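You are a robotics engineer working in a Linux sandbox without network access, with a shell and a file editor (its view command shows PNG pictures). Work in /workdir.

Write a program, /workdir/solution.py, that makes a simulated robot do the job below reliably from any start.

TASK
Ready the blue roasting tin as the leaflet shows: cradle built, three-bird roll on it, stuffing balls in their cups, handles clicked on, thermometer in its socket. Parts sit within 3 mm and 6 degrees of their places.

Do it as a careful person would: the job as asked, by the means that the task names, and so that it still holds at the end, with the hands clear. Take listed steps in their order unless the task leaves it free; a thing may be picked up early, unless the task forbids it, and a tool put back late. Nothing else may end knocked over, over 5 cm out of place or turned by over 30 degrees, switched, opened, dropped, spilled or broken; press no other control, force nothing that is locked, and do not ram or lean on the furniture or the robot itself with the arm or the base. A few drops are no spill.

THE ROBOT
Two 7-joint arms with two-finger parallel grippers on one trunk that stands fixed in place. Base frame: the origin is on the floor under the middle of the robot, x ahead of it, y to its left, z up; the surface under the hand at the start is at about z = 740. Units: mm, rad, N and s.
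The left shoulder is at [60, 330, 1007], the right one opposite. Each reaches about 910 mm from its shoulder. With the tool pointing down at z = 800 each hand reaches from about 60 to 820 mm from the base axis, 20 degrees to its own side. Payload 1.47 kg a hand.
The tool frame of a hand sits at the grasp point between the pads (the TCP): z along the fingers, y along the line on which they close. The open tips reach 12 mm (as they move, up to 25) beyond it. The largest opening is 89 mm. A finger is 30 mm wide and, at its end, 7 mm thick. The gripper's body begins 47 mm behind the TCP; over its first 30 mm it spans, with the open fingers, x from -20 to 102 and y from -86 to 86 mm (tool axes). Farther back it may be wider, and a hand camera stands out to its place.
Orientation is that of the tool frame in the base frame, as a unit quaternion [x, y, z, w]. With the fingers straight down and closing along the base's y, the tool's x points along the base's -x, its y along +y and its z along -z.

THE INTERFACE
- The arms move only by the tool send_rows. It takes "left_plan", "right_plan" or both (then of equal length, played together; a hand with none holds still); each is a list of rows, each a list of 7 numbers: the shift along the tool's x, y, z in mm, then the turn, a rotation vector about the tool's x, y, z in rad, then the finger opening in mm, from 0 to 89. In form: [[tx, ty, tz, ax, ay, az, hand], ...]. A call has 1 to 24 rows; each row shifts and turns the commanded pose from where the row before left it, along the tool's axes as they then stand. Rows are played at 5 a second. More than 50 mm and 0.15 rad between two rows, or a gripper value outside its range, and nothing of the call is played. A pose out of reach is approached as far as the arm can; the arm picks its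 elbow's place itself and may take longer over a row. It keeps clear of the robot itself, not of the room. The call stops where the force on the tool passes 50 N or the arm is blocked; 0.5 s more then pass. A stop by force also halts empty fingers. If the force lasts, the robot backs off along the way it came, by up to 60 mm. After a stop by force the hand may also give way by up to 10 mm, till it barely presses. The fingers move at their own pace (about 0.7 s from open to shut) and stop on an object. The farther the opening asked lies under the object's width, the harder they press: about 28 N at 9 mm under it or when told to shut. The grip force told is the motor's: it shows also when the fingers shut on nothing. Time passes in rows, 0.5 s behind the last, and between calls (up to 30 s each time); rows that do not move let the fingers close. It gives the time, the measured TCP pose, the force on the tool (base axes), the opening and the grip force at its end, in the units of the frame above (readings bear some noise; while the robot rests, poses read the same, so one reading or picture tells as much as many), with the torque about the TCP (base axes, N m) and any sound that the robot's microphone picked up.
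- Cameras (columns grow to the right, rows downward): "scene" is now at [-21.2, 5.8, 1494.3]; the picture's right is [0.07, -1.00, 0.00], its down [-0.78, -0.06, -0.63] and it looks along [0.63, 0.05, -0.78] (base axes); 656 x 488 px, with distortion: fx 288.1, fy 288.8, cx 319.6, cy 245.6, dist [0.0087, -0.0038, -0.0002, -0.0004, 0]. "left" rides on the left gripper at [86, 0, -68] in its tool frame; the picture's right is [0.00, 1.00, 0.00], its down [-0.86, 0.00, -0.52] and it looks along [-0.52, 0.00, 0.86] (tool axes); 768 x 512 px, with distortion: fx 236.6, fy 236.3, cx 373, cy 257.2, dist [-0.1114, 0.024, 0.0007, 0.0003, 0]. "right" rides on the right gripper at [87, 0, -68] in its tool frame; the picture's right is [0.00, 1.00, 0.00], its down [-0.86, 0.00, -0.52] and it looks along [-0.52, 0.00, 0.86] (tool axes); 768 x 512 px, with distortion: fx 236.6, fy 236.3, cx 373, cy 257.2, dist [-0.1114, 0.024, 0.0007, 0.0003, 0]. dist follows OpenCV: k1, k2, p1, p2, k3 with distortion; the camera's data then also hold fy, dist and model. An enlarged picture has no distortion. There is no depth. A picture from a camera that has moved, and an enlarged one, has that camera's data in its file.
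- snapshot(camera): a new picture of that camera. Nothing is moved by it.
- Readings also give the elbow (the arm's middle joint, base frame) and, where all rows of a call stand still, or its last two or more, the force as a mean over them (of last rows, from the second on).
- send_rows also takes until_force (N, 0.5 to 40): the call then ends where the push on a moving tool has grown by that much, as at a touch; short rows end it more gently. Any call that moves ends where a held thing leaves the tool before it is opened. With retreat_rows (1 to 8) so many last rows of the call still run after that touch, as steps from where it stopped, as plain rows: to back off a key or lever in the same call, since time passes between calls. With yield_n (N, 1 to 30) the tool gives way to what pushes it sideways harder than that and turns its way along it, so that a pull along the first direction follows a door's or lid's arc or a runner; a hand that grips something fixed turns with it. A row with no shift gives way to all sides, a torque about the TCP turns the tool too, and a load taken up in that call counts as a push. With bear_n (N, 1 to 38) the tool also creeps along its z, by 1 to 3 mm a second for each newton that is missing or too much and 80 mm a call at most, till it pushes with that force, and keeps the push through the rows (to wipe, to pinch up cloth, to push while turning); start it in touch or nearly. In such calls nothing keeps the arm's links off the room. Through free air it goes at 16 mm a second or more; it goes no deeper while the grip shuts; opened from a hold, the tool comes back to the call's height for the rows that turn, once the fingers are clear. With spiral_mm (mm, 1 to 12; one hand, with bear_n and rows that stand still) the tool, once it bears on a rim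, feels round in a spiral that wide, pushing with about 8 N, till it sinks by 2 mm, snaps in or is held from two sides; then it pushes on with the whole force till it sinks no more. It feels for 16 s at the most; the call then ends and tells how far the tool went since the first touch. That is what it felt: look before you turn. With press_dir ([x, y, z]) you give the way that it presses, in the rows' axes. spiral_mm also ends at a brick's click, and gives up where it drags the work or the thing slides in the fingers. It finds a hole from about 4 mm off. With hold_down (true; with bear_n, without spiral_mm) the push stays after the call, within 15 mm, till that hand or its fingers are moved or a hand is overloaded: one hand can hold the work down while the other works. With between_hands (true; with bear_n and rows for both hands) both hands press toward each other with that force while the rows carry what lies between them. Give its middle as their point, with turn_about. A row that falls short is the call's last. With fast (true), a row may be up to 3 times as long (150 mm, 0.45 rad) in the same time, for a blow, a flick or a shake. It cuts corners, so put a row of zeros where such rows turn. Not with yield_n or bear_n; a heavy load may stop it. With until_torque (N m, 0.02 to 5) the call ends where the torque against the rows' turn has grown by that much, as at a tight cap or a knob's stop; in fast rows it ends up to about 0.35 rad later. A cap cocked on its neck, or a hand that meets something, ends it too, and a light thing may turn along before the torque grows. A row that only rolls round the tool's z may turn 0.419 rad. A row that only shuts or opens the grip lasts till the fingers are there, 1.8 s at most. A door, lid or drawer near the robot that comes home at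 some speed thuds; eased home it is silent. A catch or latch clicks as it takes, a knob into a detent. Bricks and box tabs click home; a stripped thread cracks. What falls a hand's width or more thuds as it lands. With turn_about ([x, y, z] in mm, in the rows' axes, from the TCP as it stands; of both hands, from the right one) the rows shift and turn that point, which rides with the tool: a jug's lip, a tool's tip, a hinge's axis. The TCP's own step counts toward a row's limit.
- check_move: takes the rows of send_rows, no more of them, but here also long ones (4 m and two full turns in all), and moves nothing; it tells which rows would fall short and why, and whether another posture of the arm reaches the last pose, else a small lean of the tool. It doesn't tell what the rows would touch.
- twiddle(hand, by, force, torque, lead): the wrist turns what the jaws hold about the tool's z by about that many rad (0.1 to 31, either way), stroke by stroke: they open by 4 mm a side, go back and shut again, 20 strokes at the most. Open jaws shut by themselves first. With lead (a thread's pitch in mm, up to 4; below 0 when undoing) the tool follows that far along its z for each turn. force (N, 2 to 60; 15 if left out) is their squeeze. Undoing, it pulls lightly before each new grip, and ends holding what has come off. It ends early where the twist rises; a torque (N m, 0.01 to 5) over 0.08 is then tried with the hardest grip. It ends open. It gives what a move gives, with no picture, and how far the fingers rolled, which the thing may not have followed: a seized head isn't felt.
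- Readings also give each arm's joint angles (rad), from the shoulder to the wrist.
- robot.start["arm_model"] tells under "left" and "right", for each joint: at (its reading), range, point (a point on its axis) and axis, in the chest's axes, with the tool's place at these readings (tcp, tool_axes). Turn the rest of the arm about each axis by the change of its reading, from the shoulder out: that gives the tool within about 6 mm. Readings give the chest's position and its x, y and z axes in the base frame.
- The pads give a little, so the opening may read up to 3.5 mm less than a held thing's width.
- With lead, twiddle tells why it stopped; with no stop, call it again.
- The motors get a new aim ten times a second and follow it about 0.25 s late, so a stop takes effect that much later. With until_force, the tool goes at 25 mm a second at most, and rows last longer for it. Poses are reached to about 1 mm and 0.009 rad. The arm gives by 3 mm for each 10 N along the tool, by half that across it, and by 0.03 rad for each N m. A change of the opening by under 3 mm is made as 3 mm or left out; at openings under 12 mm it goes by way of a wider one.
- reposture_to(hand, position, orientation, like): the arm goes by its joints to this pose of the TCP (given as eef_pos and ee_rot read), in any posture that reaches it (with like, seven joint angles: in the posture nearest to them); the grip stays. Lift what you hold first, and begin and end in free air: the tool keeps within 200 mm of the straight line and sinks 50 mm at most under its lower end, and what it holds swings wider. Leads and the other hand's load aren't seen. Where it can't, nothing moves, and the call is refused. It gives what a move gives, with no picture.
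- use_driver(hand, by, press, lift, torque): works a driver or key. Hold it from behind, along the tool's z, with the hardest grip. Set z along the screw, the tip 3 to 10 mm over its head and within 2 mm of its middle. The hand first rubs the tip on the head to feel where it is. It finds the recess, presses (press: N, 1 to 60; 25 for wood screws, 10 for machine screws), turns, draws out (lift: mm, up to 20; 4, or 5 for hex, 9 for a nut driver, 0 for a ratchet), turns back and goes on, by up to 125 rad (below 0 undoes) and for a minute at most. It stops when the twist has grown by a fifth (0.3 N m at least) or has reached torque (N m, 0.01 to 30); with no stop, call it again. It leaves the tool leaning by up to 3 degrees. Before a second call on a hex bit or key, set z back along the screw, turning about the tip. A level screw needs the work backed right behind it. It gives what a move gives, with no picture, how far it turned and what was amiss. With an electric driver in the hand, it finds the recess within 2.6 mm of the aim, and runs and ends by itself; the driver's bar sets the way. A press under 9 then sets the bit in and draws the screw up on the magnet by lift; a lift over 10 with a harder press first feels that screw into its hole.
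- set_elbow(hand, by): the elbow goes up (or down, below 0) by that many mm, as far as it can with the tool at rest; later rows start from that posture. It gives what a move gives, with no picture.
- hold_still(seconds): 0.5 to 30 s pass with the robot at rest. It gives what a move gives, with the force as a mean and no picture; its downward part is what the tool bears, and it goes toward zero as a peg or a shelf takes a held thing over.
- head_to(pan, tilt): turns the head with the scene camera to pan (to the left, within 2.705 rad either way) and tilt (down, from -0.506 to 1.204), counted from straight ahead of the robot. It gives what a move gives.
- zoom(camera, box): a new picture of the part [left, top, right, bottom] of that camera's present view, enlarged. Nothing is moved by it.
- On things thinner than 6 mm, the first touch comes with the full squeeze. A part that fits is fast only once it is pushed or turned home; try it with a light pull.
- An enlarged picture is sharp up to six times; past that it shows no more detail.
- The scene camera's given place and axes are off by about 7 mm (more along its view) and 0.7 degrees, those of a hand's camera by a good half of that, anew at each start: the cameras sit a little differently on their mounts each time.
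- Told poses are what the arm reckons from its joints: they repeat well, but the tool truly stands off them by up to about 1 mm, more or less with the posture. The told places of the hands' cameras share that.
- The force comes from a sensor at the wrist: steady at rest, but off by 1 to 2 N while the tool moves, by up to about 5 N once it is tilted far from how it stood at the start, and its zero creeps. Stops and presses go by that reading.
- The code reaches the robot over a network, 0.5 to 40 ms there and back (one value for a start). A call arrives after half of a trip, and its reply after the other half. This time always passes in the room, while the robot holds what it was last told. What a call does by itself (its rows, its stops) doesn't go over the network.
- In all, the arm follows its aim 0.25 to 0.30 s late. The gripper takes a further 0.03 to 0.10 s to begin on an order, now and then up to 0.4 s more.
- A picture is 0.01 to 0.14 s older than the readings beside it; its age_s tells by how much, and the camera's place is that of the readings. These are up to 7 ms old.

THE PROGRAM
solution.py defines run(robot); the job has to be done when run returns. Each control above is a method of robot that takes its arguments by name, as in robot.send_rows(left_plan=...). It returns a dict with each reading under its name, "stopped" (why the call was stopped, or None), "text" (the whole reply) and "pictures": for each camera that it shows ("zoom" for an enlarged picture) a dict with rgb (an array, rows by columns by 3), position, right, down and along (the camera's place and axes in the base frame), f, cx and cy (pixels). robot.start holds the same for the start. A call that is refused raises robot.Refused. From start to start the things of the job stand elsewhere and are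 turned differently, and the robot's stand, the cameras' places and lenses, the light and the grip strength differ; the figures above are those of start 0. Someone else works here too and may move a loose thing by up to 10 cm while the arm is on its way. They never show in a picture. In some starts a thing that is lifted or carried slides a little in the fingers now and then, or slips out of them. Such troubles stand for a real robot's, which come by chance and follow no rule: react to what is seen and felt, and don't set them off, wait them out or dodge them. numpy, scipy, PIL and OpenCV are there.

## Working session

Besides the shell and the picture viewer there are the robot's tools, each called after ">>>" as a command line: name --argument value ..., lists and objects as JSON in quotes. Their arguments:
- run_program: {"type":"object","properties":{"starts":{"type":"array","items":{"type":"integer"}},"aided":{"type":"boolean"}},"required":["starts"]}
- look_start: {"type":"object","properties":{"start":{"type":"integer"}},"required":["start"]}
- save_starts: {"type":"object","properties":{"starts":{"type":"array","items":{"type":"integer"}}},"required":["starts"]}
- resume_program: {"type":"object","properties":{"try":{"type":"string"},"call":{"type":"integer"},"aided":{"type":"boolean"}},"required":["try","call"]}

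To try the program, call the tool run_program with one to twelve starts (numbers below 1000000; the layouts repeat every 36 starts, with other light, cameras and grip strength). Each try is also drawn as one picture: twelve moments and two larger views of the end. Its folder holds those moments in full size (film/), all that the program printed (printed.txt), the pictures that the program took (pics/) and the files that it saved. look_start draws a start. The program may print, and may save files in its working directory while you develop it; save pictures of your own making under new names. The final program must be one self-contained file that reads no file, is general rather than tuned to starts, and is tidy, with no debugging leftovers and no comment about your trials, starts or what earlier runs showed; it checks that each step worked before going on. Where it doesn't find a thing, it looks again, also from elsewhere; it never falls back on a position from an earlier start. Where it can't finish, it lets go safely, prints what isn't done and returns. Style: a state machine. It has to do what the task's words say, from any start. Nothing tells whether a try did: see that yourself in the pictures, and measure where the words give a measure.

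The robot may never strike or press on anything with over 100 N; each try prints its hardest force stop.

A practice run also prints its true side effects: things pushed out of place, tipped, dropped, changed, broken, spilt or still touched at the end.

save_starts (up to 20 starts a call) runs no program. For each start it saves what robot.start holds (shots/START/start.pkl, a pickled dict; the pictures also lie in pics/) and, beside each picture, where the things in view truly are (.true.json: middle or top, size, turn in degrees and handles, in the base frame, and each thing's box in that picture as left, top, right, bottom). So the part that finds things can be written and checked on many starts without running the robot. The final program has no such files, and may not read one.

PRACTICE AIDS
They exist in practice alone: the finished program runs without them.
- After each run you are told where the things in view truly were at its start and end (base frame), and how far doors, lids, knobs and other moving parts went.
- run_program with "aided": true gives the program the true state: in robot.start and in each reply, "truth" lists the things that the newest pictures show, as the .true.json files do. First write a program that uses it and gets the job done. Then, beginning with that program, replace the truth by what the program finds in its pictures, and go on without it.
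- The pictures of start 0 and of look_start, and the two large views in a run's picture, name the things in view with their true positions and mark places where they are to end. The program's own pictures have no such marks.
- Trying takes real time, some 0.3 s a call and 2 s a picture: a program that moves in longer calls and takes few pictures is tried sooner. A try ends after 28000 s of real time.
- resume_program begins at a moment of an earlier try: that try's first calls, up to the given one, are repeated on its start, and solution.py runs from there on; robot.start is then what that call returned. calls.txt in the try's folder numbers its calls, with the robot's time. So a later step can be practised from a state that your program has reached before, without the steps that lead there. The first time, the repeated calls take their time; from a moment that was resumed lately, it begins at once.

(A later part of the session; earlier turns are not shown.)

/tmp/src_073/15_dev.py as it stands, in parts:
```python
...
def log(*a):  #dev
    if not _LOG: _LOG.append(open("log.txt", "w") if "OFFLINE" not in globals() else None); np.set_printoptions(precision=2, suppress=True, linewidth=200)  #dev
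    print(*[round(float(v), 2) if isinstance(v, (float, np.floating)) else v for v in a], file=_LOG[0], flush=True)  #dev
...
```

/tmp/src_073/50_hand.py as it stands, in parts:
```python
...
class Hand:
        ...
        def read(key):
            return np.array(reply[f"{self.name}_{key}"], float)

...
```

```bash
cd /workdir && cat src/35_find.py | sed -n '1,150p'; grep -n "strays roll\|fit roll\|SETBACK" runs/073_start142/log.txt | tail -n +8 | cut -c1-200 | head -30
```

```text
# ---------------------------------------------------------------- finding things on the table

def morph(mask, operation, size):
    return cv2.morphologyEx(mask.astype(np.uint8), operation, np.ones((size, size), np.uint8)) > 0


class Overview:
    """A picture from above, with colour masks. What has been accounted for is wiped from it."""

    def __init__(self, picture):
        self.picture, self.whole = copy.copy(picture), picture
        self.free = np.ones(picture.rgb.shape[:2], bool)
        self.wipe(morph(picture.rgb.max(2) == 0, cv2.MORPH_DILATE, 9))
        red, green, blue = np.moveaxis(cv2.GaussianBlur(picture.tone, (0, 0), 1.2), 2, 0)
        tints = np.stack([red - blue, green - (red + blue) / 2, (red + green + blue) / 3])
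        plain = self.free & (np.abs(tints[0] - np.median(tints[0][self.free])) < 0.1)
        warm, green, light = tints - np.median(tints[:, plain], axis=1)[:, None, None]
        brown = morph((warm > 0.12) & (green > -0.17) & (green < -0.005) & (light < -0.1), cv2.MORPH_OPEN, 3)
        self.masks = {
            "blue": morph(morph(warm < -0.25, cv2.MORPH_OPEN, 5), cv2.MORPH_CLOSE, 110),
            "white": morph(light > 0.15, cv2.MORPH_CLOSE, 50),
            "red": morph((green < -0.17) & (warm > 0.35), cv2.MORPH_CLOSE, 9),
            "brown": morph(brown, cv2.MORPH_CLOSE, 9),
            "rack": morph(morph(brown, cv2.MORPH_CLOSE, 35), cv2.MORPH_DILATE, 21),
            "crust": (warm > 0.2) & (green > -0.03) & (green < 0.11) & (light < 0.35),
            "meat": morph((warm > 0.17) & (np.abs(green) < 0.07) & (light > 0.05), cv2.MORPH_CLOSE, 7),
            "tinted": morph((warm > 0.2) | (np.abs(green) > 0.07), cv2.MORPH_OPEN, 5)}

    def wipe(self, mask):
        self.free &= ~mask
        self.picture.fields = {0: self.picture.field(0) * self.free}

    def cover(self, thing):
        mask = np.zeros(self.free.shape, np.uint8)
        cv2.fillConvexPoly(mask, cv2.convexHull(self.picture.project(thing.skin).astype(np.int32)), 1)
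        self.wipe(morph(mask, cv2.MORPH_DILATE, 7))

    def sample(self, mask, points):
        pixels = self.picture.project(points)
        u, v = np.moveaxis(np.clip(np.rint(pixels), 0, self.picture.size - 1).astype(np.int32), -1, 0)
        return mask[v, u] & self.picture.shows(pixels, 0)

    def seeds(self, kind, sign):
        """The pixels on which the origin of such a thing could be."""
        if sign == "lines":
            return np.abs(self.picture.field(7)) > 0.12
        if sign == "edges":
            return cv2.GaussianBlur(np.abs(self.picture.field(0)), (0, 0), 8) > 0.12
        if sign == "corners":
            mixed = cv2.GaussianBlur(np.abs(self.picture.field(1)), (0, 0), 13) - np.abs(self.picture.field(13))
            return mixed > max(0.05, 1.6 * np.median(mixed[self.free]))
        breadth = np.median(np.ptp(kind.shape.skin, axis=0)) if sign == kind.colour else 0
        return morph(self.masks[sign] & self.free, cv2.MORPH_ERODE, int(breadth * 0.4) + 1)

    def leads(self, kind, sign, rests, low, high, tumbled=False):
        """Scores and rough poses between low and high at which the picture looks like this kind of thing, the best first."""
        picture, shape, seeds = self.picture, kind.shape, self.seeds(kind, sign)
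        middle, size = shape.skin.mean(0), np.ptp(shape.skin, axis=0).max()
        step, period = max(3.0, size / 55), 360 if tumbled and kind is FRAME else kind.period
        yaws = np.linspace(0, period, int(np.radians(period) * size / 3 / step) + 1, endpoint=False)
        grid = np.stack(np.meshgrid(np.arange(low[0], high[0], step), np.arange(low[1], high[1], step), [TABLE]), -1)
        grid, leads = grid.reshape(-1, 3), []
        field = np.pad(picture.field(0.4 * step * picture.scale(grid[0])), 1)
        for rest in rests:
            origins = grid[self.sample(seeds, grid + rest[:3, 3])]
            tiles = np.floor((origins[:, :2] - low) / (130 if tumbled else 260)) @ [100, 1]
            for tile, yaw in itertools.product(np.unique(tiles), yaws):
                spots = origins[tiles == tile]
                T = flat(*spots.mean(0), yaw) @ rest
                offsets = (spots - spots.mean(0))[:, None]
                points, pixels, normals = picture.outline(shape, T, 70, framed=False, screened=False)
                scales = (picture.f / (picture.eye[2] - carry(T, points)[:, 2])).astype(np.float32)
                u, v = ((np.float32(pixels[:, k] + 1.5) - np.float32(offsets[..., 1 - k]) * scales)
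                        .clip(0, picture.size[k] + 1).astype(np.int32) for k in (0, 1))
                scores = (field[v, u] @ np.complex64((normals @ [1, -1j]) ** 2)).real / max(len(points), 1)
                if kind.colour:
                    inner = carry(T, 0.85 * shape.skin[::len(shape.skin) // 30] + 0.15 * middle)
                    scores *= self.sample(self.masks[kind.colour], inner + offsets).mean(1)
                for _ in range(kind.count + 1):
                    k = scores.argmax()
                    leads.append((scores[k], shift(*offsets[k, 0]) @ T))
                    scores[np.linalg.norm(offsets[:, 0] - offsets[k, 0], axis=1) < 14] = -1
        return sorted((lead for lead in leads if lead[0] > 0.25 * kind.proof), key=lambda lead: -lead[0])

    def hunt(self, kind, low, high, count=1, others=(), wipe=True):
        """Up to count things of a kind, clear of each other and of the others. The usual ways to lie come first."""
        things = []
        for sign, rests in kind.rests.items():
            tried, wanted = {}, count - len(things)
            for _, T in self.leads(kind, sign, rests, np.array(low), np.array(high)) if wanted else ():
                if len(tried) < 2 * wanted + 3 and not any(overlap(Thing(kind, T), other)
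                                                           for other in (*tried, *things, *others)):
                    T, proof = locate([self.picture], kind.shape, T, level_span(T, 5, 5 * bool(kind.period)), 1.0)
                    tried[Thing(kind, T)] = proof
            log(kind.name, sign, [round(float(v), 2) for v in tried.values()])  #dev
            for thing in sorted(tried, key=tried.get, reverse=True):
                if len(things) < count and tried[thing] > kind.proof and not any(overlap(thing, t) for t in things):
                    things.append(thing)
            for thing in things if wipe else ():
                self.cover(thing)
        return things

    def lumps(self):
        """Points on whatever coloured things are left: the flat brown racks, and the rest as tall as it may be."""
        picture = self.picture
        pixels = np.stack(np.meshgrid(*(np.arange(2, n, 5) for n in picture.size)), -1).reshape(-1, 2)
        racks = morph(self.masks["brown"] & self.free, cv2.MORPH_OPEN, 13)
        spots = picture.at_height(pixels, TABLE + 7)
        points = [spots[self.sample(racks, spots)]]
        other = morph(morph(self.masks["tinted"] & self.free & ~self.masks["rack"], cv2.MORPH_OPEN, 9),
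                      cv2.MORPH_CLOSE, 15)
        spots = picture.at_height(pixels, TABLE)
        for _ in range(12):
            spots = spots[self.sample(other, spots)] + [0, 0, 6]
            points.append(spots)
        return np.concatenate(points)


def level_span(T, slide, spin, rise=0.0, tilt=0.0):
    """A span for locate: slide and spin on the floor, rise and tilt off it."""
    span = np.repeat([slide, tilt], 3).astype(float)
    upward = np.abs(T[2, :3]).argmax()
    span[upward], span[3 + upward] = rise, spin
    return span


def overlap(a, b):
    """Whether two things would take up the same room."""
    if np.linalg.norm(a.pose[:3, 3] - b.pose[:3, 3]) > 300:
        return False
    return (cKDTree(b.skin).query(a.skin[::3], distance_upper_bound=6)[0] < 6).mean() > 0.08


def ball_in(picture, centre):
    """The ray to the middle of the ball near centre, its outline (mm, about the middle) and how sure that is."""
    warmth = cv2.GaussianBlur(picture.tone[..., 0] - picture.tone[..., 2], (0, 0), 0.35 * picture.scale(centre))
    angles = np.radians(np.arange(0, 360, 6))
    spokes, distance = np.c_[np.cos(angles), np.sin(angles)], np.linalg.norm(centre - picture.eye)
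    for reach in (12, 6, 3, 3):
        disc = axes_pose(centre, picture.pose[:3, 0], centre - picture.eye)
        radii = np.arange(15.6 - reach - 1, 15.6 + reach + 1, 0.1)
        points = centre + (spokes @ disc[:3, :2].T)[:, None] * radii[:, None]
        pixels = picture.project(points)
        profile = cv2.remap(warmth, pixels.astype(np.float32), None, cv2.INTER_LINEAR, borderMode=cv2.BORDER_REPLICATE)
        drop = profile[:, :-20] - profile[:, 20:]
        rows, best = np.arange(len(angles)), drop.argmax(1)
        shown = picture.shows(pixels[rows, best + 20]) & ~hidden(points[:, len(radii) // 2], picture.eye,
                                                                 picture.screens, 1.0)
        good = shown & (drop[rows, best] > 0.08)
        if good.sum() < 15:
884:  fit roll (514.5 88.5 800.0 yaw 4.2 z 0.036 0.002 0.999) moved [-2.43 -1.01 -3.38 -0.    2.06  0.65] proof 0.54
889:  fit roll (515.2 83.8 800.2 yaw 4.2 z 0.025 0.002 1.000) moved [-0.   -4.6   0.    0.    0.    0.09] proof 0.48
892:SETBACK the roll isn't where it was
922:strays roll [('(515.7 84.0 800.3 yaw -176.1 z 0.012 -0.001 1.000)', 0.3), ('(489.2 85.4 796.4 yaw 5.4 z -0.069 -0.005 0.998)', 0.24)]
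925:SETBACK a roll is not in sight
974:strays roll [('(515.3 87.9 800.9 yaw 4.1 z 0.006 0.000 1.000)', 0.33), ('(488.1 84.3 795.1 yaw 4.7 z -0.033 -0.003 0.999)', 0.26), ('(540.9 88.4 795.6 yaw 4.1 z 0.014 0.002 1.000)', 0.24)]
996:strays roll [('(516.1 89.0 802.2 yaw 3.9 z 0.002 0.000 1.000)', 0.34), ('(543.6 90.9 802.0 yaw 3.8 z -0.008 -0.000 1.000)', 0.28), ('(489.1 87.5 800.9 yaw 3.5 z -0.023 -0.001 1.000)', 0.26)]
1024:strays roll []
1048:strays roll [('(456.6 83.5 808.5 yaw -174.9 z 0.024 0.000 1.000)', 0.36), ('(456.6 80.9 803.1 yaw 3.6 z 0.030 0.003 1.000)', 0.34)]
1072:strays roll [('(516.2 89.3 801.8 yaw 3.8 z -0.019 -0.001 1.000)', 0.36), ('(488.9 87.6 800.8 yaw 3.5 z -0.022 -0.003 1.000)', 0.28), ('(463.6 87.2 796.1 yaw -178.2 z -0.138 0.001 0.990)', 0.24)]
1094:strays roll [('(516.2 89.2 801.7 yaw -176.2 z -0.020 0.000 1.000)', 0.35), ('(488.8 87.4 800.8 yaw -176.2 z -0.019 -0.006 1.000)', 0.28), ('(462.6 86.6 797.4 yaw 2.2 z -0.104 -0.005 0.995)', 0.24
1122:strays roll []
1156:strays roll []
1188:strays roll [('(504.5 84.0 789.4 yaw -174.8 z 0.133 0.002 0.991)', 0.31), ('(507.3 84.9 785.2 yaw 4.8 z 0.025 0.002 1.000)', 0.3), ('(567.3 87.9 793.8 yaw 4.2 z -0.005 -0.002 1.000)', 0.25), ('(5
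1210:strays roll [('(515.7 88.9 801.9 yaw 4.0 z 0.001 0.000 1.000)', 0.34), ('(540.8 91.4 799.0 yaw 4.9 z 0.064 0.004 0.998)', 0.27), ('(487.9 86.9 801.2 yaw 4.1 z 0.003 0.000 1.000)', 0.26)]
1236:strays roll [('(514.0 88.4 798.1 yaw 4.8 z 0.014 0.002 1.000)', 0.44), ('(541.9 91.1 796.9 yaw -176.4 z -0.014 -0.000 1.000)', 0.38), ('(526.5 105.8 778.1 yaw 6.1 z 0.052 0.004 0.999)', 0.3), ('(
1258:strays roll [('(515.9 88.8 802.7 yaw 4.0 z 0.003 0.000 1.000)', 0.33), ('(488.5 87.2 801.7 yaw 3.7 z -0.013 -0.001 1.000)', 0.25)]
1280:strays roll [('(514.9 89.1 801.2 yaw 4.9 z 0.039 0.003 0.999)', 0.33), ('(540.7 91.8 798.2 yaw 5.2 z 0.058 0.003 0.998)', 0.23), ('(543.6 90.9 802.2 yaw 4.2 z -0.007 0.000 1.000)', 0.23)]
1310:strays roll []
1344:strays roll []
1347:SETBACK a roll is not in sight
1404:strays roll [('(515.9 84.6 799.3 yaw -176.4 z 0.016 -0.002 1.000)', 0.29), ('(543.1 85.9 798.3 yaw -176.6 z 0.017 -0.005 1.000)', 0.23)]
1426:strays roll [('(436.4 73.9 795.9 yaw 6.1 z -0.001 -0.001 1.000)', 0.24), ('(454.7 90.5 807.2 yaw 179.2 z 0.026 -0.000 1.000)', 0.22)]
1450:strays roll [('(458.8 82.0 804.1 yaw -179.4 z 0.007 -0.000 1.000)', 0.22)]
1478:strays roll []
1512:strays roll []
1542:strays roll [('(499.7 84.6 784.5 yaw 4.0 z 0.050 0.005 0.999)', 0.43), ('(526.3 86.5 783.6 yaw 4.0 z 0.067 0.004 0.998)', 0.33)]
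1564:strays roll [('(516.1 89.2 801.3 yaw 2.9 z 0.004 0.000 1.000)', 0.28), ('(488.5 84.5 794.7 yaw 3.7 z -0.037 -0.002 0.999)', 0.25)]
1586:strays roll [('(516.0 84.3 800.8 yaw -176.3 z 0.005 -0.000 1.000)', 0.25), ('(513.1 86.4 795.2 yaw 4.4 z 0.045 0.003 0.999)', 0.25)]
1616:strays roll [('(515.0 83.9 801.1 yaw 4.5 z 0.027 0.002 1.000)', 0.42), ('(493.9 90.7 773.1 yaw 3.4 z -0.008 -0.000 1.000)', 0.36)]
```

```bash
cd /workdir && grep -n -B12 "^roll meat" runs/074_start34/log.txt | grep zoom | tr '\n' ' '; grep -n -B12 "^roll meat" runs/073_start119/log.txt | head -14| grep zoom | tr '\n' ' '; python3 - <<'EOF'
import glob,cv2,os,numpy as np
ims=[]
for d,ns in (('074_start34',None),('073_start119',None),('073_start121',None)):
    L=open(f'/workdir/runs/{d}/log.txt').read().split('roll meat')[0]
    import re
    z=[int(x) for x in re.findall(r'zoom (\d+)',L)][-6:]
    fs=sorted(glob.glob(f'/workdir/runs/{d}/pics/*zoom*.png'),key=lambda f:int(os.path.basename(f).split('_')[0]))
    ims.append(cv2.resize(cv2.imread(fs[z[3]]),(560,416)))
cv2.imwrite('/workdir/m1.png',np.hstack(ims))
EOF
```

```text
80-    zoom 15 [373, 242, 622, 428] 81-    zoom 16 [225, 217, 443, 379] 82-    zoom 17 [105, 194, 299, 338] 83-    zoom 18 [405, 156, 569, 277] 84-    zoom 19 [287, 140, 435, 249] 85-    zoom 20 [181, 121, 326, 229] 81-    zoom 15 [369, 264, 581, 422] 82-    zoom 16 [215, 252, 411, 398] 83-    zoom 17 [84, 239, 273, 380] 84-    zoom 18 [381, 186, 512, 283] 85-    zoom 19 [267, 179, 391, 271] 86-    zoom 20 [158, 165, 294, 267] 
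```

View /workdir/m1.png

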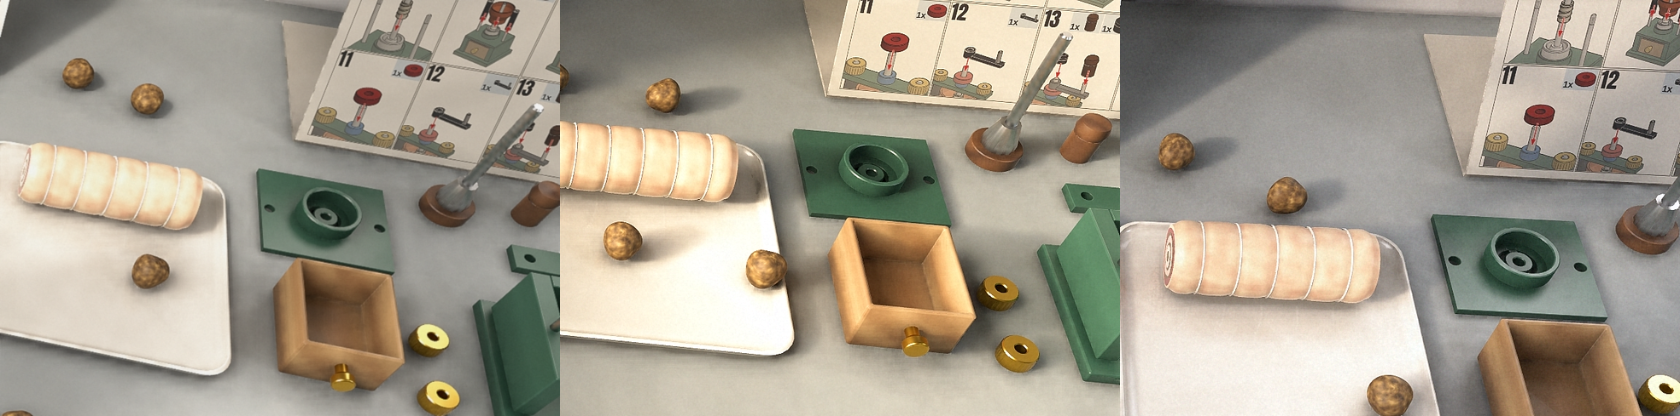

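```bash
cd /workdir && wc -l src/*.py && cat src/27_kinds.py
```

```text
    82 src/10_geom.py
    47 src/15_dev.py
   128 src/20_shape.py
   128 src/25_parts.py
   192 src/27_kinds.py
   210 src/30_picture.py
   205 src/35_find.py
   162 src/40_arm.py
   190 src/50_hand.py
   267 src/60_world.py
   315 src/70_plan.py
   609 src/80_job.py
  2535 total
def fingertips(gap):
    """How far the fingertips reach beyond the tool's origin at an opening."""
    return np.sqrt(55 ** 2 - (gap / 2 - 9) ** 2) - 30


@dataclass(eq=False)
class Grip:
    """A pose of the tool in a thing's frame, and how wide it leaves the thing. A rough grip only serves to shift it.

    The fingers go deeper by sink unless they touch the floor first, as their rounded ends would squeeze a thin thing out."""

    pose: np.ndarray
    width: float
    cost: float = 0.0
    rough: bool = False
    sink: float = 0.0


@dataclass(eq=False)
class Kind:
    """A sort of thing.

    rests: the ways it lies on a floor at z = 0, under the sign by which it is then first noticed.
    period: the turn on the floor after which it looks the same. proof: the least support that counts as seen.
    twins: moves that leave it the same. The fingers come wider than a grip's width by margin, shut under it by bite and let
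    go by slack. squeeze: the light grip force that food is held with. squashed: how it looks in the fingers, if they change it.
    sidestep leads from one close look at it to the next (tool axes). tumbles: more ways it may lie after a fall.
    lays: the ways it is laid down on the table between two moves, the handiest first; its last rest if none are given.
    alike: turns after which it looks much the same from above.
    leeway: how much farther than usual it may seem off its place, where it is hard to measure or its seat holds it."""

    name: str
    shape: Shape
    rests: dict
    period: float
    colour: str = ""
    proof: float = 0.4
    count: int = 1
    twins: list = ()
    grips: list = ()
    margin: float = 10.0
    bite: float = 10.0
    slack: float = 10.0
    squeeze: float = None
    squashed: "Kind" = None
    spin_axis: int = None
    sidestep: tuple = (0, 45, 0)
    tumbles: list = ()
    lays: list = ()
    alike: list = ()
    leeway: float = 0.0

    def __post_init__(self):
        self.lays = self.lays or [T for some in self.rests.values() for T in some][-1:]

    def locate(self, pictures, T, span, grain=0.7):
        span = np.array(span, float)
        if self is BALL:
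            return locate_ball(pictures, T, span)
        if self.spin_axis is not None:
            span[3 + self.spin_axis] = 0
        return locate(pictures, self.shape, T, span, grain)


@dataclass(eq=False)
class Thing:
    kind: Kind
    pose: np.ndarray

    @property
    def skin(self):
        return carry(self.pose, self.kind.shape.skin)

    @property
    def solids(self):
        return self.kind.shape.solids_at(self.pose)


def grips(width, depth, pitches=(0,), rolls=(0,), offsets=(0,), alongs=(0,), at=np.eye(4), cost=0.0, rough=False, sink=0.0):
    """Grips from above that close along y, the fingertips depth beyond the point at.

    alongs move that point along the thing's x, and offsets move the fingers along the tool's."""
    return [Grip(at @ shift(along) @ turn(X, 180) @ turn(Y, pitch) @ turn(X, roll) @ shift(offset, 0, depth - fingertips(width)),
                 width, cost + 0.03 * abs(offset + along) + 0.01 * abs(roll), rough, sink)
            for pitch, roll, offset, along in itertools.product(pitches, rolls, offsets, alongs)]


def spins(axis, angles, flips=(np.eye(4),)):
    return [turn(axis, angle) @ flip for angle in angles for flip in flips]


def handle_grips(pitch, roll):
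    """Rough grips all along a handle, with the lowest corner of the open fingers just over the floor."""
    slope = np.abs((turn(Y, pitch) @ turn(X, roll))[2, :3])
    return grips(18, min((6 - slope[:2] @ (15, 21)) / slope[2], 0), (pitch,), (roll,), alongs=(0, 28, -28, 52, -52),
                 at=shift(pitch / 3), cost=0.02 * abs(pitch) + 0.05 * abs(roll), rough=True, sink=2)


HANDLE_SLANTS = [*itertools.product((0, 20, -20, 35, -35), (0, 10, -10)), (50, 0), (-50, 0), (0, 17), (0, -17)]
FINGERS, IN_STAND = fingers_shape(), shift(0, 0, 68)
FACE_UP, ABOUT_TO_FALL_FACE_UP = shift(0, 0, 7.5), shift(0, 0, 13) @ turn(X, 40)
POST_GRIPS = [grip for y, k, (pitch, z, offset, depth) in itertools.product((52.3, -52.3), (1, -1), (
    (0, 62, 0, 4), (25, 66, 0, 8), (45, 63, -15, 3), (55, 64, -15, 2.6), (80, 66, 0, -0.5), (100, 66, 0, -0.5),
    (120, 56, 15, 2.4), (135, 56, 15, 3)))
    for grip in grips(11, depth, (k * pitch,), offsets=(k * offset,), at=shift(0, y, z), rough=True, sink=2)]
EDGE_GRIPS = [grip for k in (1, -1)
              for grip in grips(42.3, 2, at=shift(0, 0, 21.1) @ turn(Y, 90 * k) @ turn(Z, 90), cost=1.0, rough=True, sink=2)]
ROOM = Kind("table", room_shape(), {}, 360)
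LEAFLET = Kind("leaflet", leaflet_shape(), {}, 360)
TIN = Kind("tin", tin_shape(), {"blue": [np.eye(4)]}, 180, "blue", 0.3)
TRAY = Kind("tray", tray_shape(), {"white": [np.eye(4)]}, 90, "white")
STAND = Kind("stand", stand_shape(), {"brown": [np.eye(4)]}, 0, "brown", 0.5)
FRAME = Kind("frame", frame_shape(), {"rack": [shift(0, 0, 8)]}, 180, proof=0.36, count=2, twins=HALF_TURNS,
             grips=grips(6, 0, (0, 8, 16, -8, -16), at=flat(0, 0, 19, 90)) + POST_GRIPS + EDGE_GRIPS, margin=14, slack=14,
             lays=[np.eye(4), shift(0, 0, 3) @ turn(Y, 90)],
             tumbles=[shift(0, 0, z) @ turn(Y, tilt) for z, tilt in ((1, 0), (3, 25), (3, 50), (3, 70), (3.5, 90), (22, 104))])
ROD = Kind("rod", rod_shape(), {"rack": [shift(0, 0, 19.5)], "lines": [shift(0, 0, 6)]}, 180, proof=0.28, count=5,
           twins=spins(X, range(-30, 31, 5), HALF_TURNS),
           grips=grips(6.5, 7, (0, 10, -10), sink=1.5) + grips(6.5, 4.5, (0, 10, -10, 20, -20), cost=2.0, sink=3)
           + grips(6.5, 4.5, (0, 15, -15), alongs=(20, -20, 40, -40, 60, -60), rough=True, sink=3)
           + grips(6.5, 2, (10, -10), alongs=(0, 40, -40), cost=3.0, rough=True, sink=3),
           margin=9, slack=9, spin_axis=0, tumbles=[shift(0, 0, z) @ turn(Y, tilt) for z, tilt in ((40, 0), (28, 12), (28, -12))])
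ROLL = Kind("roll", roll_shape(), {"meat": [shift(0, 0, 28.3)]}, 180, "meat", 0.3,
            twins=spins(X, range(-20, 21, 5), HALF_TURNS),
            grips=grips(46.5, 14.5, (0, 10, -10)) + grips(46.5, 11.5, (0, 10, -10, 20, -20), cost=1.5),
            margin=24, bite=1.5, slack=15, squeeze=4.3, spin_axis=0, leeway=1.2, tumbles=[shift(0, 0, 60)],
            squashed=Kind("squashed roll", squashed_roll_shape(), {}, 180, proof=0.3, spin_axis=0))
BALL = Kind("ball", Sphere(15.5), {"crust": [shift(0, 0, 15.3)]}, 0, "crust", 0.45, count=8,
            twins=spins(Z, range(0, 360, 15)),
            grips=grips(31, 5, (0, 4, 7, 10, 16, 23, 30, -10), (0, 8, -8), (0, 4, -4))
            + grips(31, 3.5, (0, 4, 7, 10, 20), (15, -15, 21, -21), (0, 4), cost=0.5)
            + grips(31, 5, (38,), rough=True) + grips(31, 3.5, (45, 50, 55), rough=True),
            margin=11, bite=2.6, slack=6, squeeze=2.3, sidestep=(-70, 0, 0), leeway=1.0, tumbles=[shift(0, 0, 50)])
HANDLE = Kind("handle", handle_shape(), {"red": [FACE_UP]}, 180, "red", 0.5, count=2, twins=HALF_TURNS,
              grips=grips(18, 0, (0, 10, -10, 20, -20)) + grips(15, -2.5, (0, 8, -8), at=turn(X, 90), rough=True)
              + [grip for pitch, roll in HANDLE_SLANTS for grip in handle_grips(pitch, roll)],
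              slack=5, leeway=np.inf, lays=[FACE_UP, ABOUT_TO_FALL_FACE_UP], alike=[turn(X, 90)],
              tumbles=[shift(0, 0, 9) @ turn(X, 90), *(shift(0, 0, z) @ turn(Y, tilt) for z, tilt in ((45, 0), (25, 15), (25, -15)))])
THERMOMETER = Kind("thermometer", thermometer_shape(),
                   {"corners": [shift(0, 0, 19.4) @ turn(Y, 90), shift(0, 0, 20.5) @ turn(Y, 74.7)]}, 360, proof=0.28,
                   twins=spins(Z, range(0, 360, 10)),
                   grips=grips(39, 6, (0, 10, 20, 30))
                   + grips(39, 7, (-22, -30, -38, -45, -52), offsets=(0, 6), cost=0.5)
                   + grips(39, 7, (36, 42, 48), offsets=(0, -6, 6), cost=0.5)
                   + grips(39, 5, (60, -60, 75, -75, 90, -90, 105, -105, 120, -120), rough=True)
                   + grips(13, -7, (0, 20, -20), at=turn(X, 90), rough=True)
                   + [grip for z in (-24, -36) for grip in grips(8, 5, (0, 15, -15, 30, -30, 45, -45), (0, 12, -12),
                                                                 at=shift(0, 0, z) @ turn(Y, 90), cost=1.0, rough=True)],
                   margin=11, slack=5, spin_axis=2, leeway=1.5,
                   tumbles=[IN_STAND, shift(0, 0, 6.7) @ turn(Y, 180), shift(0, 0, 25) @ turn(Y, 125)])
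PARTS = FRAME, ROD, ROLL, BALL, HANDLE, THERMOMETER


class Rack:
    """The rack in which all the parts of a kind lie side by side: its own kind, their kind as one row, their slots."""

    def __init__(self, kind, shape, slots):
        self.kind, row = Kind("rack", shape, {}, 180), Shape()
        self.slots = [slot @ kind.rests["rack"][0] for slot in slots]
        for slot in self.slots:
            row.add(kind.shape, slot)
        self.row = Kind(kind.name + "s", row, {"rack": [np.eye(4)]}, 180, proof=kind.proof)


RACKS = {FRAME: Rack(FRAME, rack_shape((45, 50), (17, 31), 21), [shift(x) for x in (-24, 24)]),
         ROD: Rack(ROD, rack_shape((70, 77), (55, 65), 24), [shift(0, y) for y in range(-64, 65, 32)])}


@dataclass(eq=False)
class Place:
    """Where a part belongs in the tin's frame; part is what sits there.

    Where the fingers have no room farther down, the part is let go of drop mm higher. It goes in from entry mm above that."""

    kind: Kind
    pose: np.ndarray
    entry: float
    drop: float = 0.0
    part: Thing = None


def leaflet_steps():
    """The places of all parts, in the leaflet's order. Places in one list may be filled in any order."""
    rods = [Place(ROD, shift(0, y, TIN_FLOOR + z), 14) for y, z in NOTCHES]
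    return [[Place(FRAME, shift(x, 0, TIN_FLOOR), 20) for x in (SLOT_X, -SLOT_X)],
            rods[:1], rods[1:3], rods[3:],
            [Place(ROLL, shift(0, 0, TIN_FLOOR + 59.4), 3)],
            [Place(BALL, shift(x, y, TIN_FLOOR + 15.3), 3) for x, y in CUPS],
            [Place(HANDLE, flat(x, 0, TIN_FLOOR + 75.2 + 7.5, 90), 6, 6) for x in (SLOT_X, -SLOT_X)],
            [Place(THERMOMETER, shift(SOCKET_X, 0, TIN_FLOOR + 63.6), 14, 17.4)]]
```

```bash
cd /workdir && cat src/35_find.py
```

```text
# ---------------------------------------------------------------- finding things on the table

def morph(mask, operation, size):
    return cv2.morphologyEx(mask.astype(np.uint8), operation, np.ones((size, size), np.uint8)) > 0


class Overview:
    """A picture from above, with colour masks. What has been accounted for is wiped from it."""

    def __init__(self, picture):
        self.picture, self.whole = copy.copy(picture), picture
        self.free = np.ones(picture.rgb.shape[:2], bool)
        self.wipe(morph(picture.rgb.max(2) == 0, cv2.MORPH_DILATE, 9))
        red, green, blue = np.moveaxis(cv2.GaussianBlur(picture.tone, (0, 0), 1.2), 2, 0)
        tints = np.stack([red - blue, green - (red + blue) / 2, (red + green + blue) / 3])
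        plain = self.free & (np.abs(tints[0] - np.median(tints[0][self.free])) < 0.1)
        warm, green, light = tints - np.median(tints[:, plain], axis=1)[:, None, None]
        brown = morph((warm > 0.12) & (green > -0.17) & (green < -0.005) & (light < -0.1), cv2.MORPH_OPEN, 3)
        self.masks = {
            "blue": morph(morph(warm < -0.25, cv2.MORPH_OPEN, 5), cv2.MORPH_CLOSE, 110),
            "white": morph(light > 0.15, cv2.MORPH_CLOSE, 50),
            "red": morph((green < -0.17) & (warm > 0.35), cv2.MORPH_CLOSE, 9),
            "brown": morph(brown, cv2.MORPH_CLOSE, 9),
            "rack": morph(morph(brown, cv2.MORPH_CLOSE, 35), cv2.MORPH_DILATE, 21),
            "crust": (warm > 0.2) & (green > -0.03) & (green < 0.11) & (light < 0.35),
            "meat": morph((warm > 0.17) & (np.abs(green) < 0.07) & (light > 0.05), cv2.MORPH_CLOSE, 7),
            "tinted": morph((warm > 0.2) | (np.abs(green) > 0.07), cv2.MORPH_OPEN, 5)}

    def wipe(self, mask):
        self.free &= ~mask
        self.picture.fields = {0: self.picture.field(0) * self.free}

    def cover(self, thing):
        mask = np.zeros(self.free.shape, np.uint8)
        cv2.fillConvexPoly(mask, cv2.convexHull(self.picture.project(thing.skin).astype(np.int32)), 1)
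        self.wipe(morph(mask, cv2.MORPH_DILATE, 7))

    def sample(self, mask, points):
        pixels = self.picture.project(points)
        u, v = np.moveaxis(np.clip(np.rint(pixels), 0, self.picture.size - 1).astype(np.int32), -1, 0)
        return mask[v, u] & self.picture.shows(pixels, 0)

    def seeds(self, kind, sign):
        """The pixels on which the origin of such a thing could be."""
        if sign == "lines":
            return np.abs(self.picture.field(7)) > 0.12
        if sign == "edges":
            return cv2.GaussianBlur(np.abs(self.picture.field(0)), (0, 0), 8) > 0.12
        if sign == "corners":
            mixed = cv2.GaussianBlur(np.abs(self.picture.field(1)), (0, 0), 13) - np.abs(self.picture.field(13))
            return mixed > max(0.05, 1.6 * np.median(mixed[self.free]))
        breadth = np.median(np.ptp(kind.shape.skin, axis=0)) if sign == kind.colour else 0
        return morph(self.masks[sign] & self.free, cv2.MORPH_ERODE, int(breadth * 0.4) + 1)

    def leads(self, kind, sign, rests, low, high, tumbled=False):
        """Scores and rough poses between low and high at which the picture looks like this kind of thing, the best first."""
        picture, shape, seeds = self.picture, kind.shape, self.seeds(kind, sign)
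        middle, size = shape.skin.mean(0), np.ptp(shape.skin, axis=0).max()
        step, period = max(3.0, size / 55), 360 if tumbled and kind is FRAME else kind.period
        yaws = np.linspace(0, period, int(np.radians(period) * size / 3 / step) + 1, endpoint=False)
        grid = np.stack(np.meshgrid(np.arange(low[0], high[0], step), np.arange(low[1], high[1], step), [TABLE]), -1)
        grid, leads = grid.reshape(-1, 3), []
        field = np.pad(picture.field(0.4 * step * picture.scale(grid[0])), 1)
        for rest in rests:
            origins = grid[self.sample(seeds, grid + rest[:3, 3])]
            tiles = np.floor((origins[:, :2] - low) / (130 if tumbled else 260)) @ [100, 1]
            for tile, yaw in itertools.product(np.unique(tiles), yaws):
                spots = origins[tiles == tile]
                T = flat(*spots.mean(0), yaw) @ rest
                offsets = (spots - spots.mean(0))[:, None]
                points, pixels, normals = picture.outline(shape, T, 70, framed=False, screened=False)
                scales = (picture.f / (picture.eye[2] - carry(T, points)[:, 2])).astype(np.float32)
                u, v = ((np.float32(pixels[:, k] + 1.5) - np.float32(offsets[..., 1 - k]) * scales)
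                        .clip(0, picture.size[k] + 1).astype(np.int32) for k in (0, 1))
                scores = (field[v, u] @ np.complex64((normals @ [1, -1j]) ** 2)).real / max(len(points), 1)
                if kind.colour:
                    inner = carry(T, 0.85 * shape.skin[::len(shape.skin) // 30] + 0.15 * middle)
                    scores *= self.sample(self.masks[kind.colour], inner + offsets).mean(1)
                for _ in range(kind.count + 1):
                    k = scores.argmax()
                    leads.append((scores[k], shift(*offsets[k, 0]) @ T))
                    scores[np.linalg.norm(offsets[:, 0] - offsets[k, 0], axis=1) < 14] = -1
        return sorted((lead for lead in leads if lead[0] > 0.25 * kind.proof), key=lambda lead: -lead[0])

    def hunt(self, kind, low, high, count=1, others=(), wipe=True):
        """Up to count things of a kind, clear of each other and of the others. The usual ways to lie come first."""
        things = []
        for sign, rests in kind.rests.items():
            tried, wanted = {}, count - len(things)
            for _, T in self.leads(kind, sign, rests, np.array(low), np.array(high)) if wanted else ():
                if len(tried) < 2 * wanted + 3 and not any(overlap(Thing(kind, T), other)
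                                                           for other in (*tried, *things, *others)):
                    T, proof = locate([self.picture], kind.shape, T, level_span(T, 5, 5 * bool(kind.period)), 1.0)
                    tried[Thing(kind, T)] = proof
            log(kind.name, sign, [round(float(v), 2) for v in tried.values()])  #dev
            for thing in sorted(tried, key=tried.get, reverse=True):
                if len(things) < count and tried[thing] > kind.proof and not any(overlap(thing, t) for t in things):
                    things.append(thing)
            for thing in things if wipe else ():
                self.cover(thing)
        return things

    def lumps(self):
        """Points on whatever coloured things are left: the flat brown racks, and the rest as tall as it may be."""
        picture = self.picture
        pixels = np.stack(np.meshgrid(*(np.arange(2, n, 5) for n in picture.size)), -1).reshape(-1, 2)
        racks = morph(self.masks["brown"] & self.free, cv2.MORPH_OPEN, 13)
        spots = picture.at_height(pixels, TABLE + 7)
        points = [spots[self.sample(racks, spots)]]
        other = morph(morph(self.masks["tinted"] & self.free & ~self.masks["rack"], cv2.MORPH_OPEN, 9),
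                      cv2.MORPH_CLOSE, 15)
        spots = picture.at_height(pixels, TABLE)
        for _ in range(12):
            spots = spots[self.sample(other, spots)] + [0, 0, 6]
            points.append(spots)
        return np.concatenate(points)


def level_span(T, slide, spin, rise=0.0, tilt=0.0):
    """A span for locate: slide and spin on the floor, rise and tilt off it."""
    span = np.repeat([slide, tilt], 3).astype(float)
    upward = np.abs(T[2, :3]).argmax()
    span[upward], span[3 + upward] = rise, spin
    return span


def overlap(a, b):
    """Whether two things would take up the same room."""
    if np.linalg.norm(a.pose[:3, 3] - b.pose[:3, 3]) > 300:
        return False
    return (cKDTree(b.skin).query(a.skin[::3], distance_upper_bound=6)[0] < 6).mean() > 0.08


def ball_in(picture, centre):
    """The ray to the middle of the ball near centre, its outline (mm, about the middle) and how sure that is."""
    warmth = cv2.GaussianBlur(picture.tone[..., 0] - picture.tone[..., 2], (0, 0), 0.35 * picture.scale(centre))
    angles = np.radians(np.arange(0, 360, 6))
    spokes, distance = np.c_[np.cos(angles), np.sin(angles)], np.linalg.norm(centre - picture.eye)
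    for reach in (12, 6, 3, 3):
        disc = axes_pose(centre, picture.pose[:3, 0], centre - picture.eye)
        radii = np.arange(15.6 - reach - 1, 15.6 + reach + 1, 0.1)
        points = centre + (spokes @ disc[:3, :2].T)[:, None] * radii[:, None]
        pixels = picture.project(points)
        profile = cv2.remap(warmth, pixels.astype(np.float32), None, cv2.INTER_LINEAR, borderMode=cv2.BORDER_REPLICATE)
        drop = profile[:, :-20] - profile[:, 20:]
        rows, best = np.arange(len(angles)), drop.argmax(1)
        shown = picture.shows(pixels[rows, best + 20]) & ~hidden(points[:, len(radii) // 2], picture.eye,
                                                                 picture.screens, 1.0)
        good = shown & (drop[rows, best] > 0.08)
        if good.sum() < 15:
            return disc[:3, 2], spokes * 15.6, 0.0
        rim = spokes[good] * radii[best[good] + 10, None]
        fit = least_squares(lambda v: np.r_[np.linalg.norm(rim - v[:2], axis=1) - v[2], (v[2] - 15.6) * (reach > 3) * 9],
                            [0, 0, 15.6], loss="cauchy", f_scale=1.5)
        centre = picture.eye + distance * unit(carry(disc, (*fit.x[:2], 0)) - picture.eye)
    close = np.abs(fit.fun[:-1]) < 2.2
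    return unit(centre - picture.eye), (rim - fit.x[:2])[close], close.sum() / shown.sum() * (abs(fit.x[2] - 15.6) < 2)


def locate_ball(pictures, T, span):
    """Like locate, for the lumpy balls: where the rays to their middles meet. These seem 1 mm too high from the side."""
    weights, sums, proofs, middle = np.diag((0.4 / np.maximum(span[:3], 0.05)) ** 2), np.zeros(3), [], T[:3, 3] + Z
    for picture in pictures:
        ray, _, proof = ball_in(picture, middle)
        across = (np.eye(3) - np.outer(ray, ray)) * (proof > BALL.proof)
        weights, sums = weights + across, sums + across @ (picture.eye - middle)
        proofs.append(proof)
    return shift(*np.linalg.solve(weights, sums)) @ T, max(proofs)


def calibrate(*targets):
    """The mount of the camera that saw the targets, and how far each of them stands off its expected pose.

    A target is a shape, how far off it may be (mm, degrees) and its views: a picture, the expected and the seen pose."""
    slack = np.array([(6, 6, 12, 0.7, 0.7, 0.7)] + [target[1] for target in targets], float)
    views = [(k, shape, *view) for k, (shape, _, some) in enumerate(targets, 1) for view in some]
    v = np.zeros(slack.size)

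    def poses(values):
        return [twist(row) for row in values.reshape(-1, 6) * slack]

    def residuals(values):
        offs = poses(values)
        return np.concatenate([misfit(p, match, expected @ offs[k], p.told @ offs[0])
                               for (k, _, p, expected, _), match in zip(views, found)] + [2 * values])

    for reach in (1.2, 1.0, 0.7, 0.6):
        found = [p.matches(shape, seen, max(1.5, reach * p.scale(seen[:3, 3]))) for _, shape, p, _, seen in views]
        v = least_squares(residuals, v, method="lm", max_nfev=1500, ftol=1e-5).x
        views = [(k, shape, p, expected, expected @ poses(v)[k]) for k, shape, p, expected, _ in views]
        for view in views:
            view[2].pose = view[2].told @ poses(v)[0]
    return poses(v)


def finger_views(pictures):
    """Views of the open fingers for calibrate, from the pictures of one hand's camera."""
    bare = [copy.copy(picture) for picture in pictures]
    for picture in bare:
        picture.screens = []
    offs = [inverse(p.tool) @ locate([p], FINGERS, p.tool, [9, 9, 12, 0, 0, 1], 0.5)[0] for p in bare]
    off = max(offs, key=lambda off: sum(support([p], FINGERS, p.tool @ off) for p in bare))
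    return [(picture, picture.tool, picture.tool @ off) for picture in bare]
```

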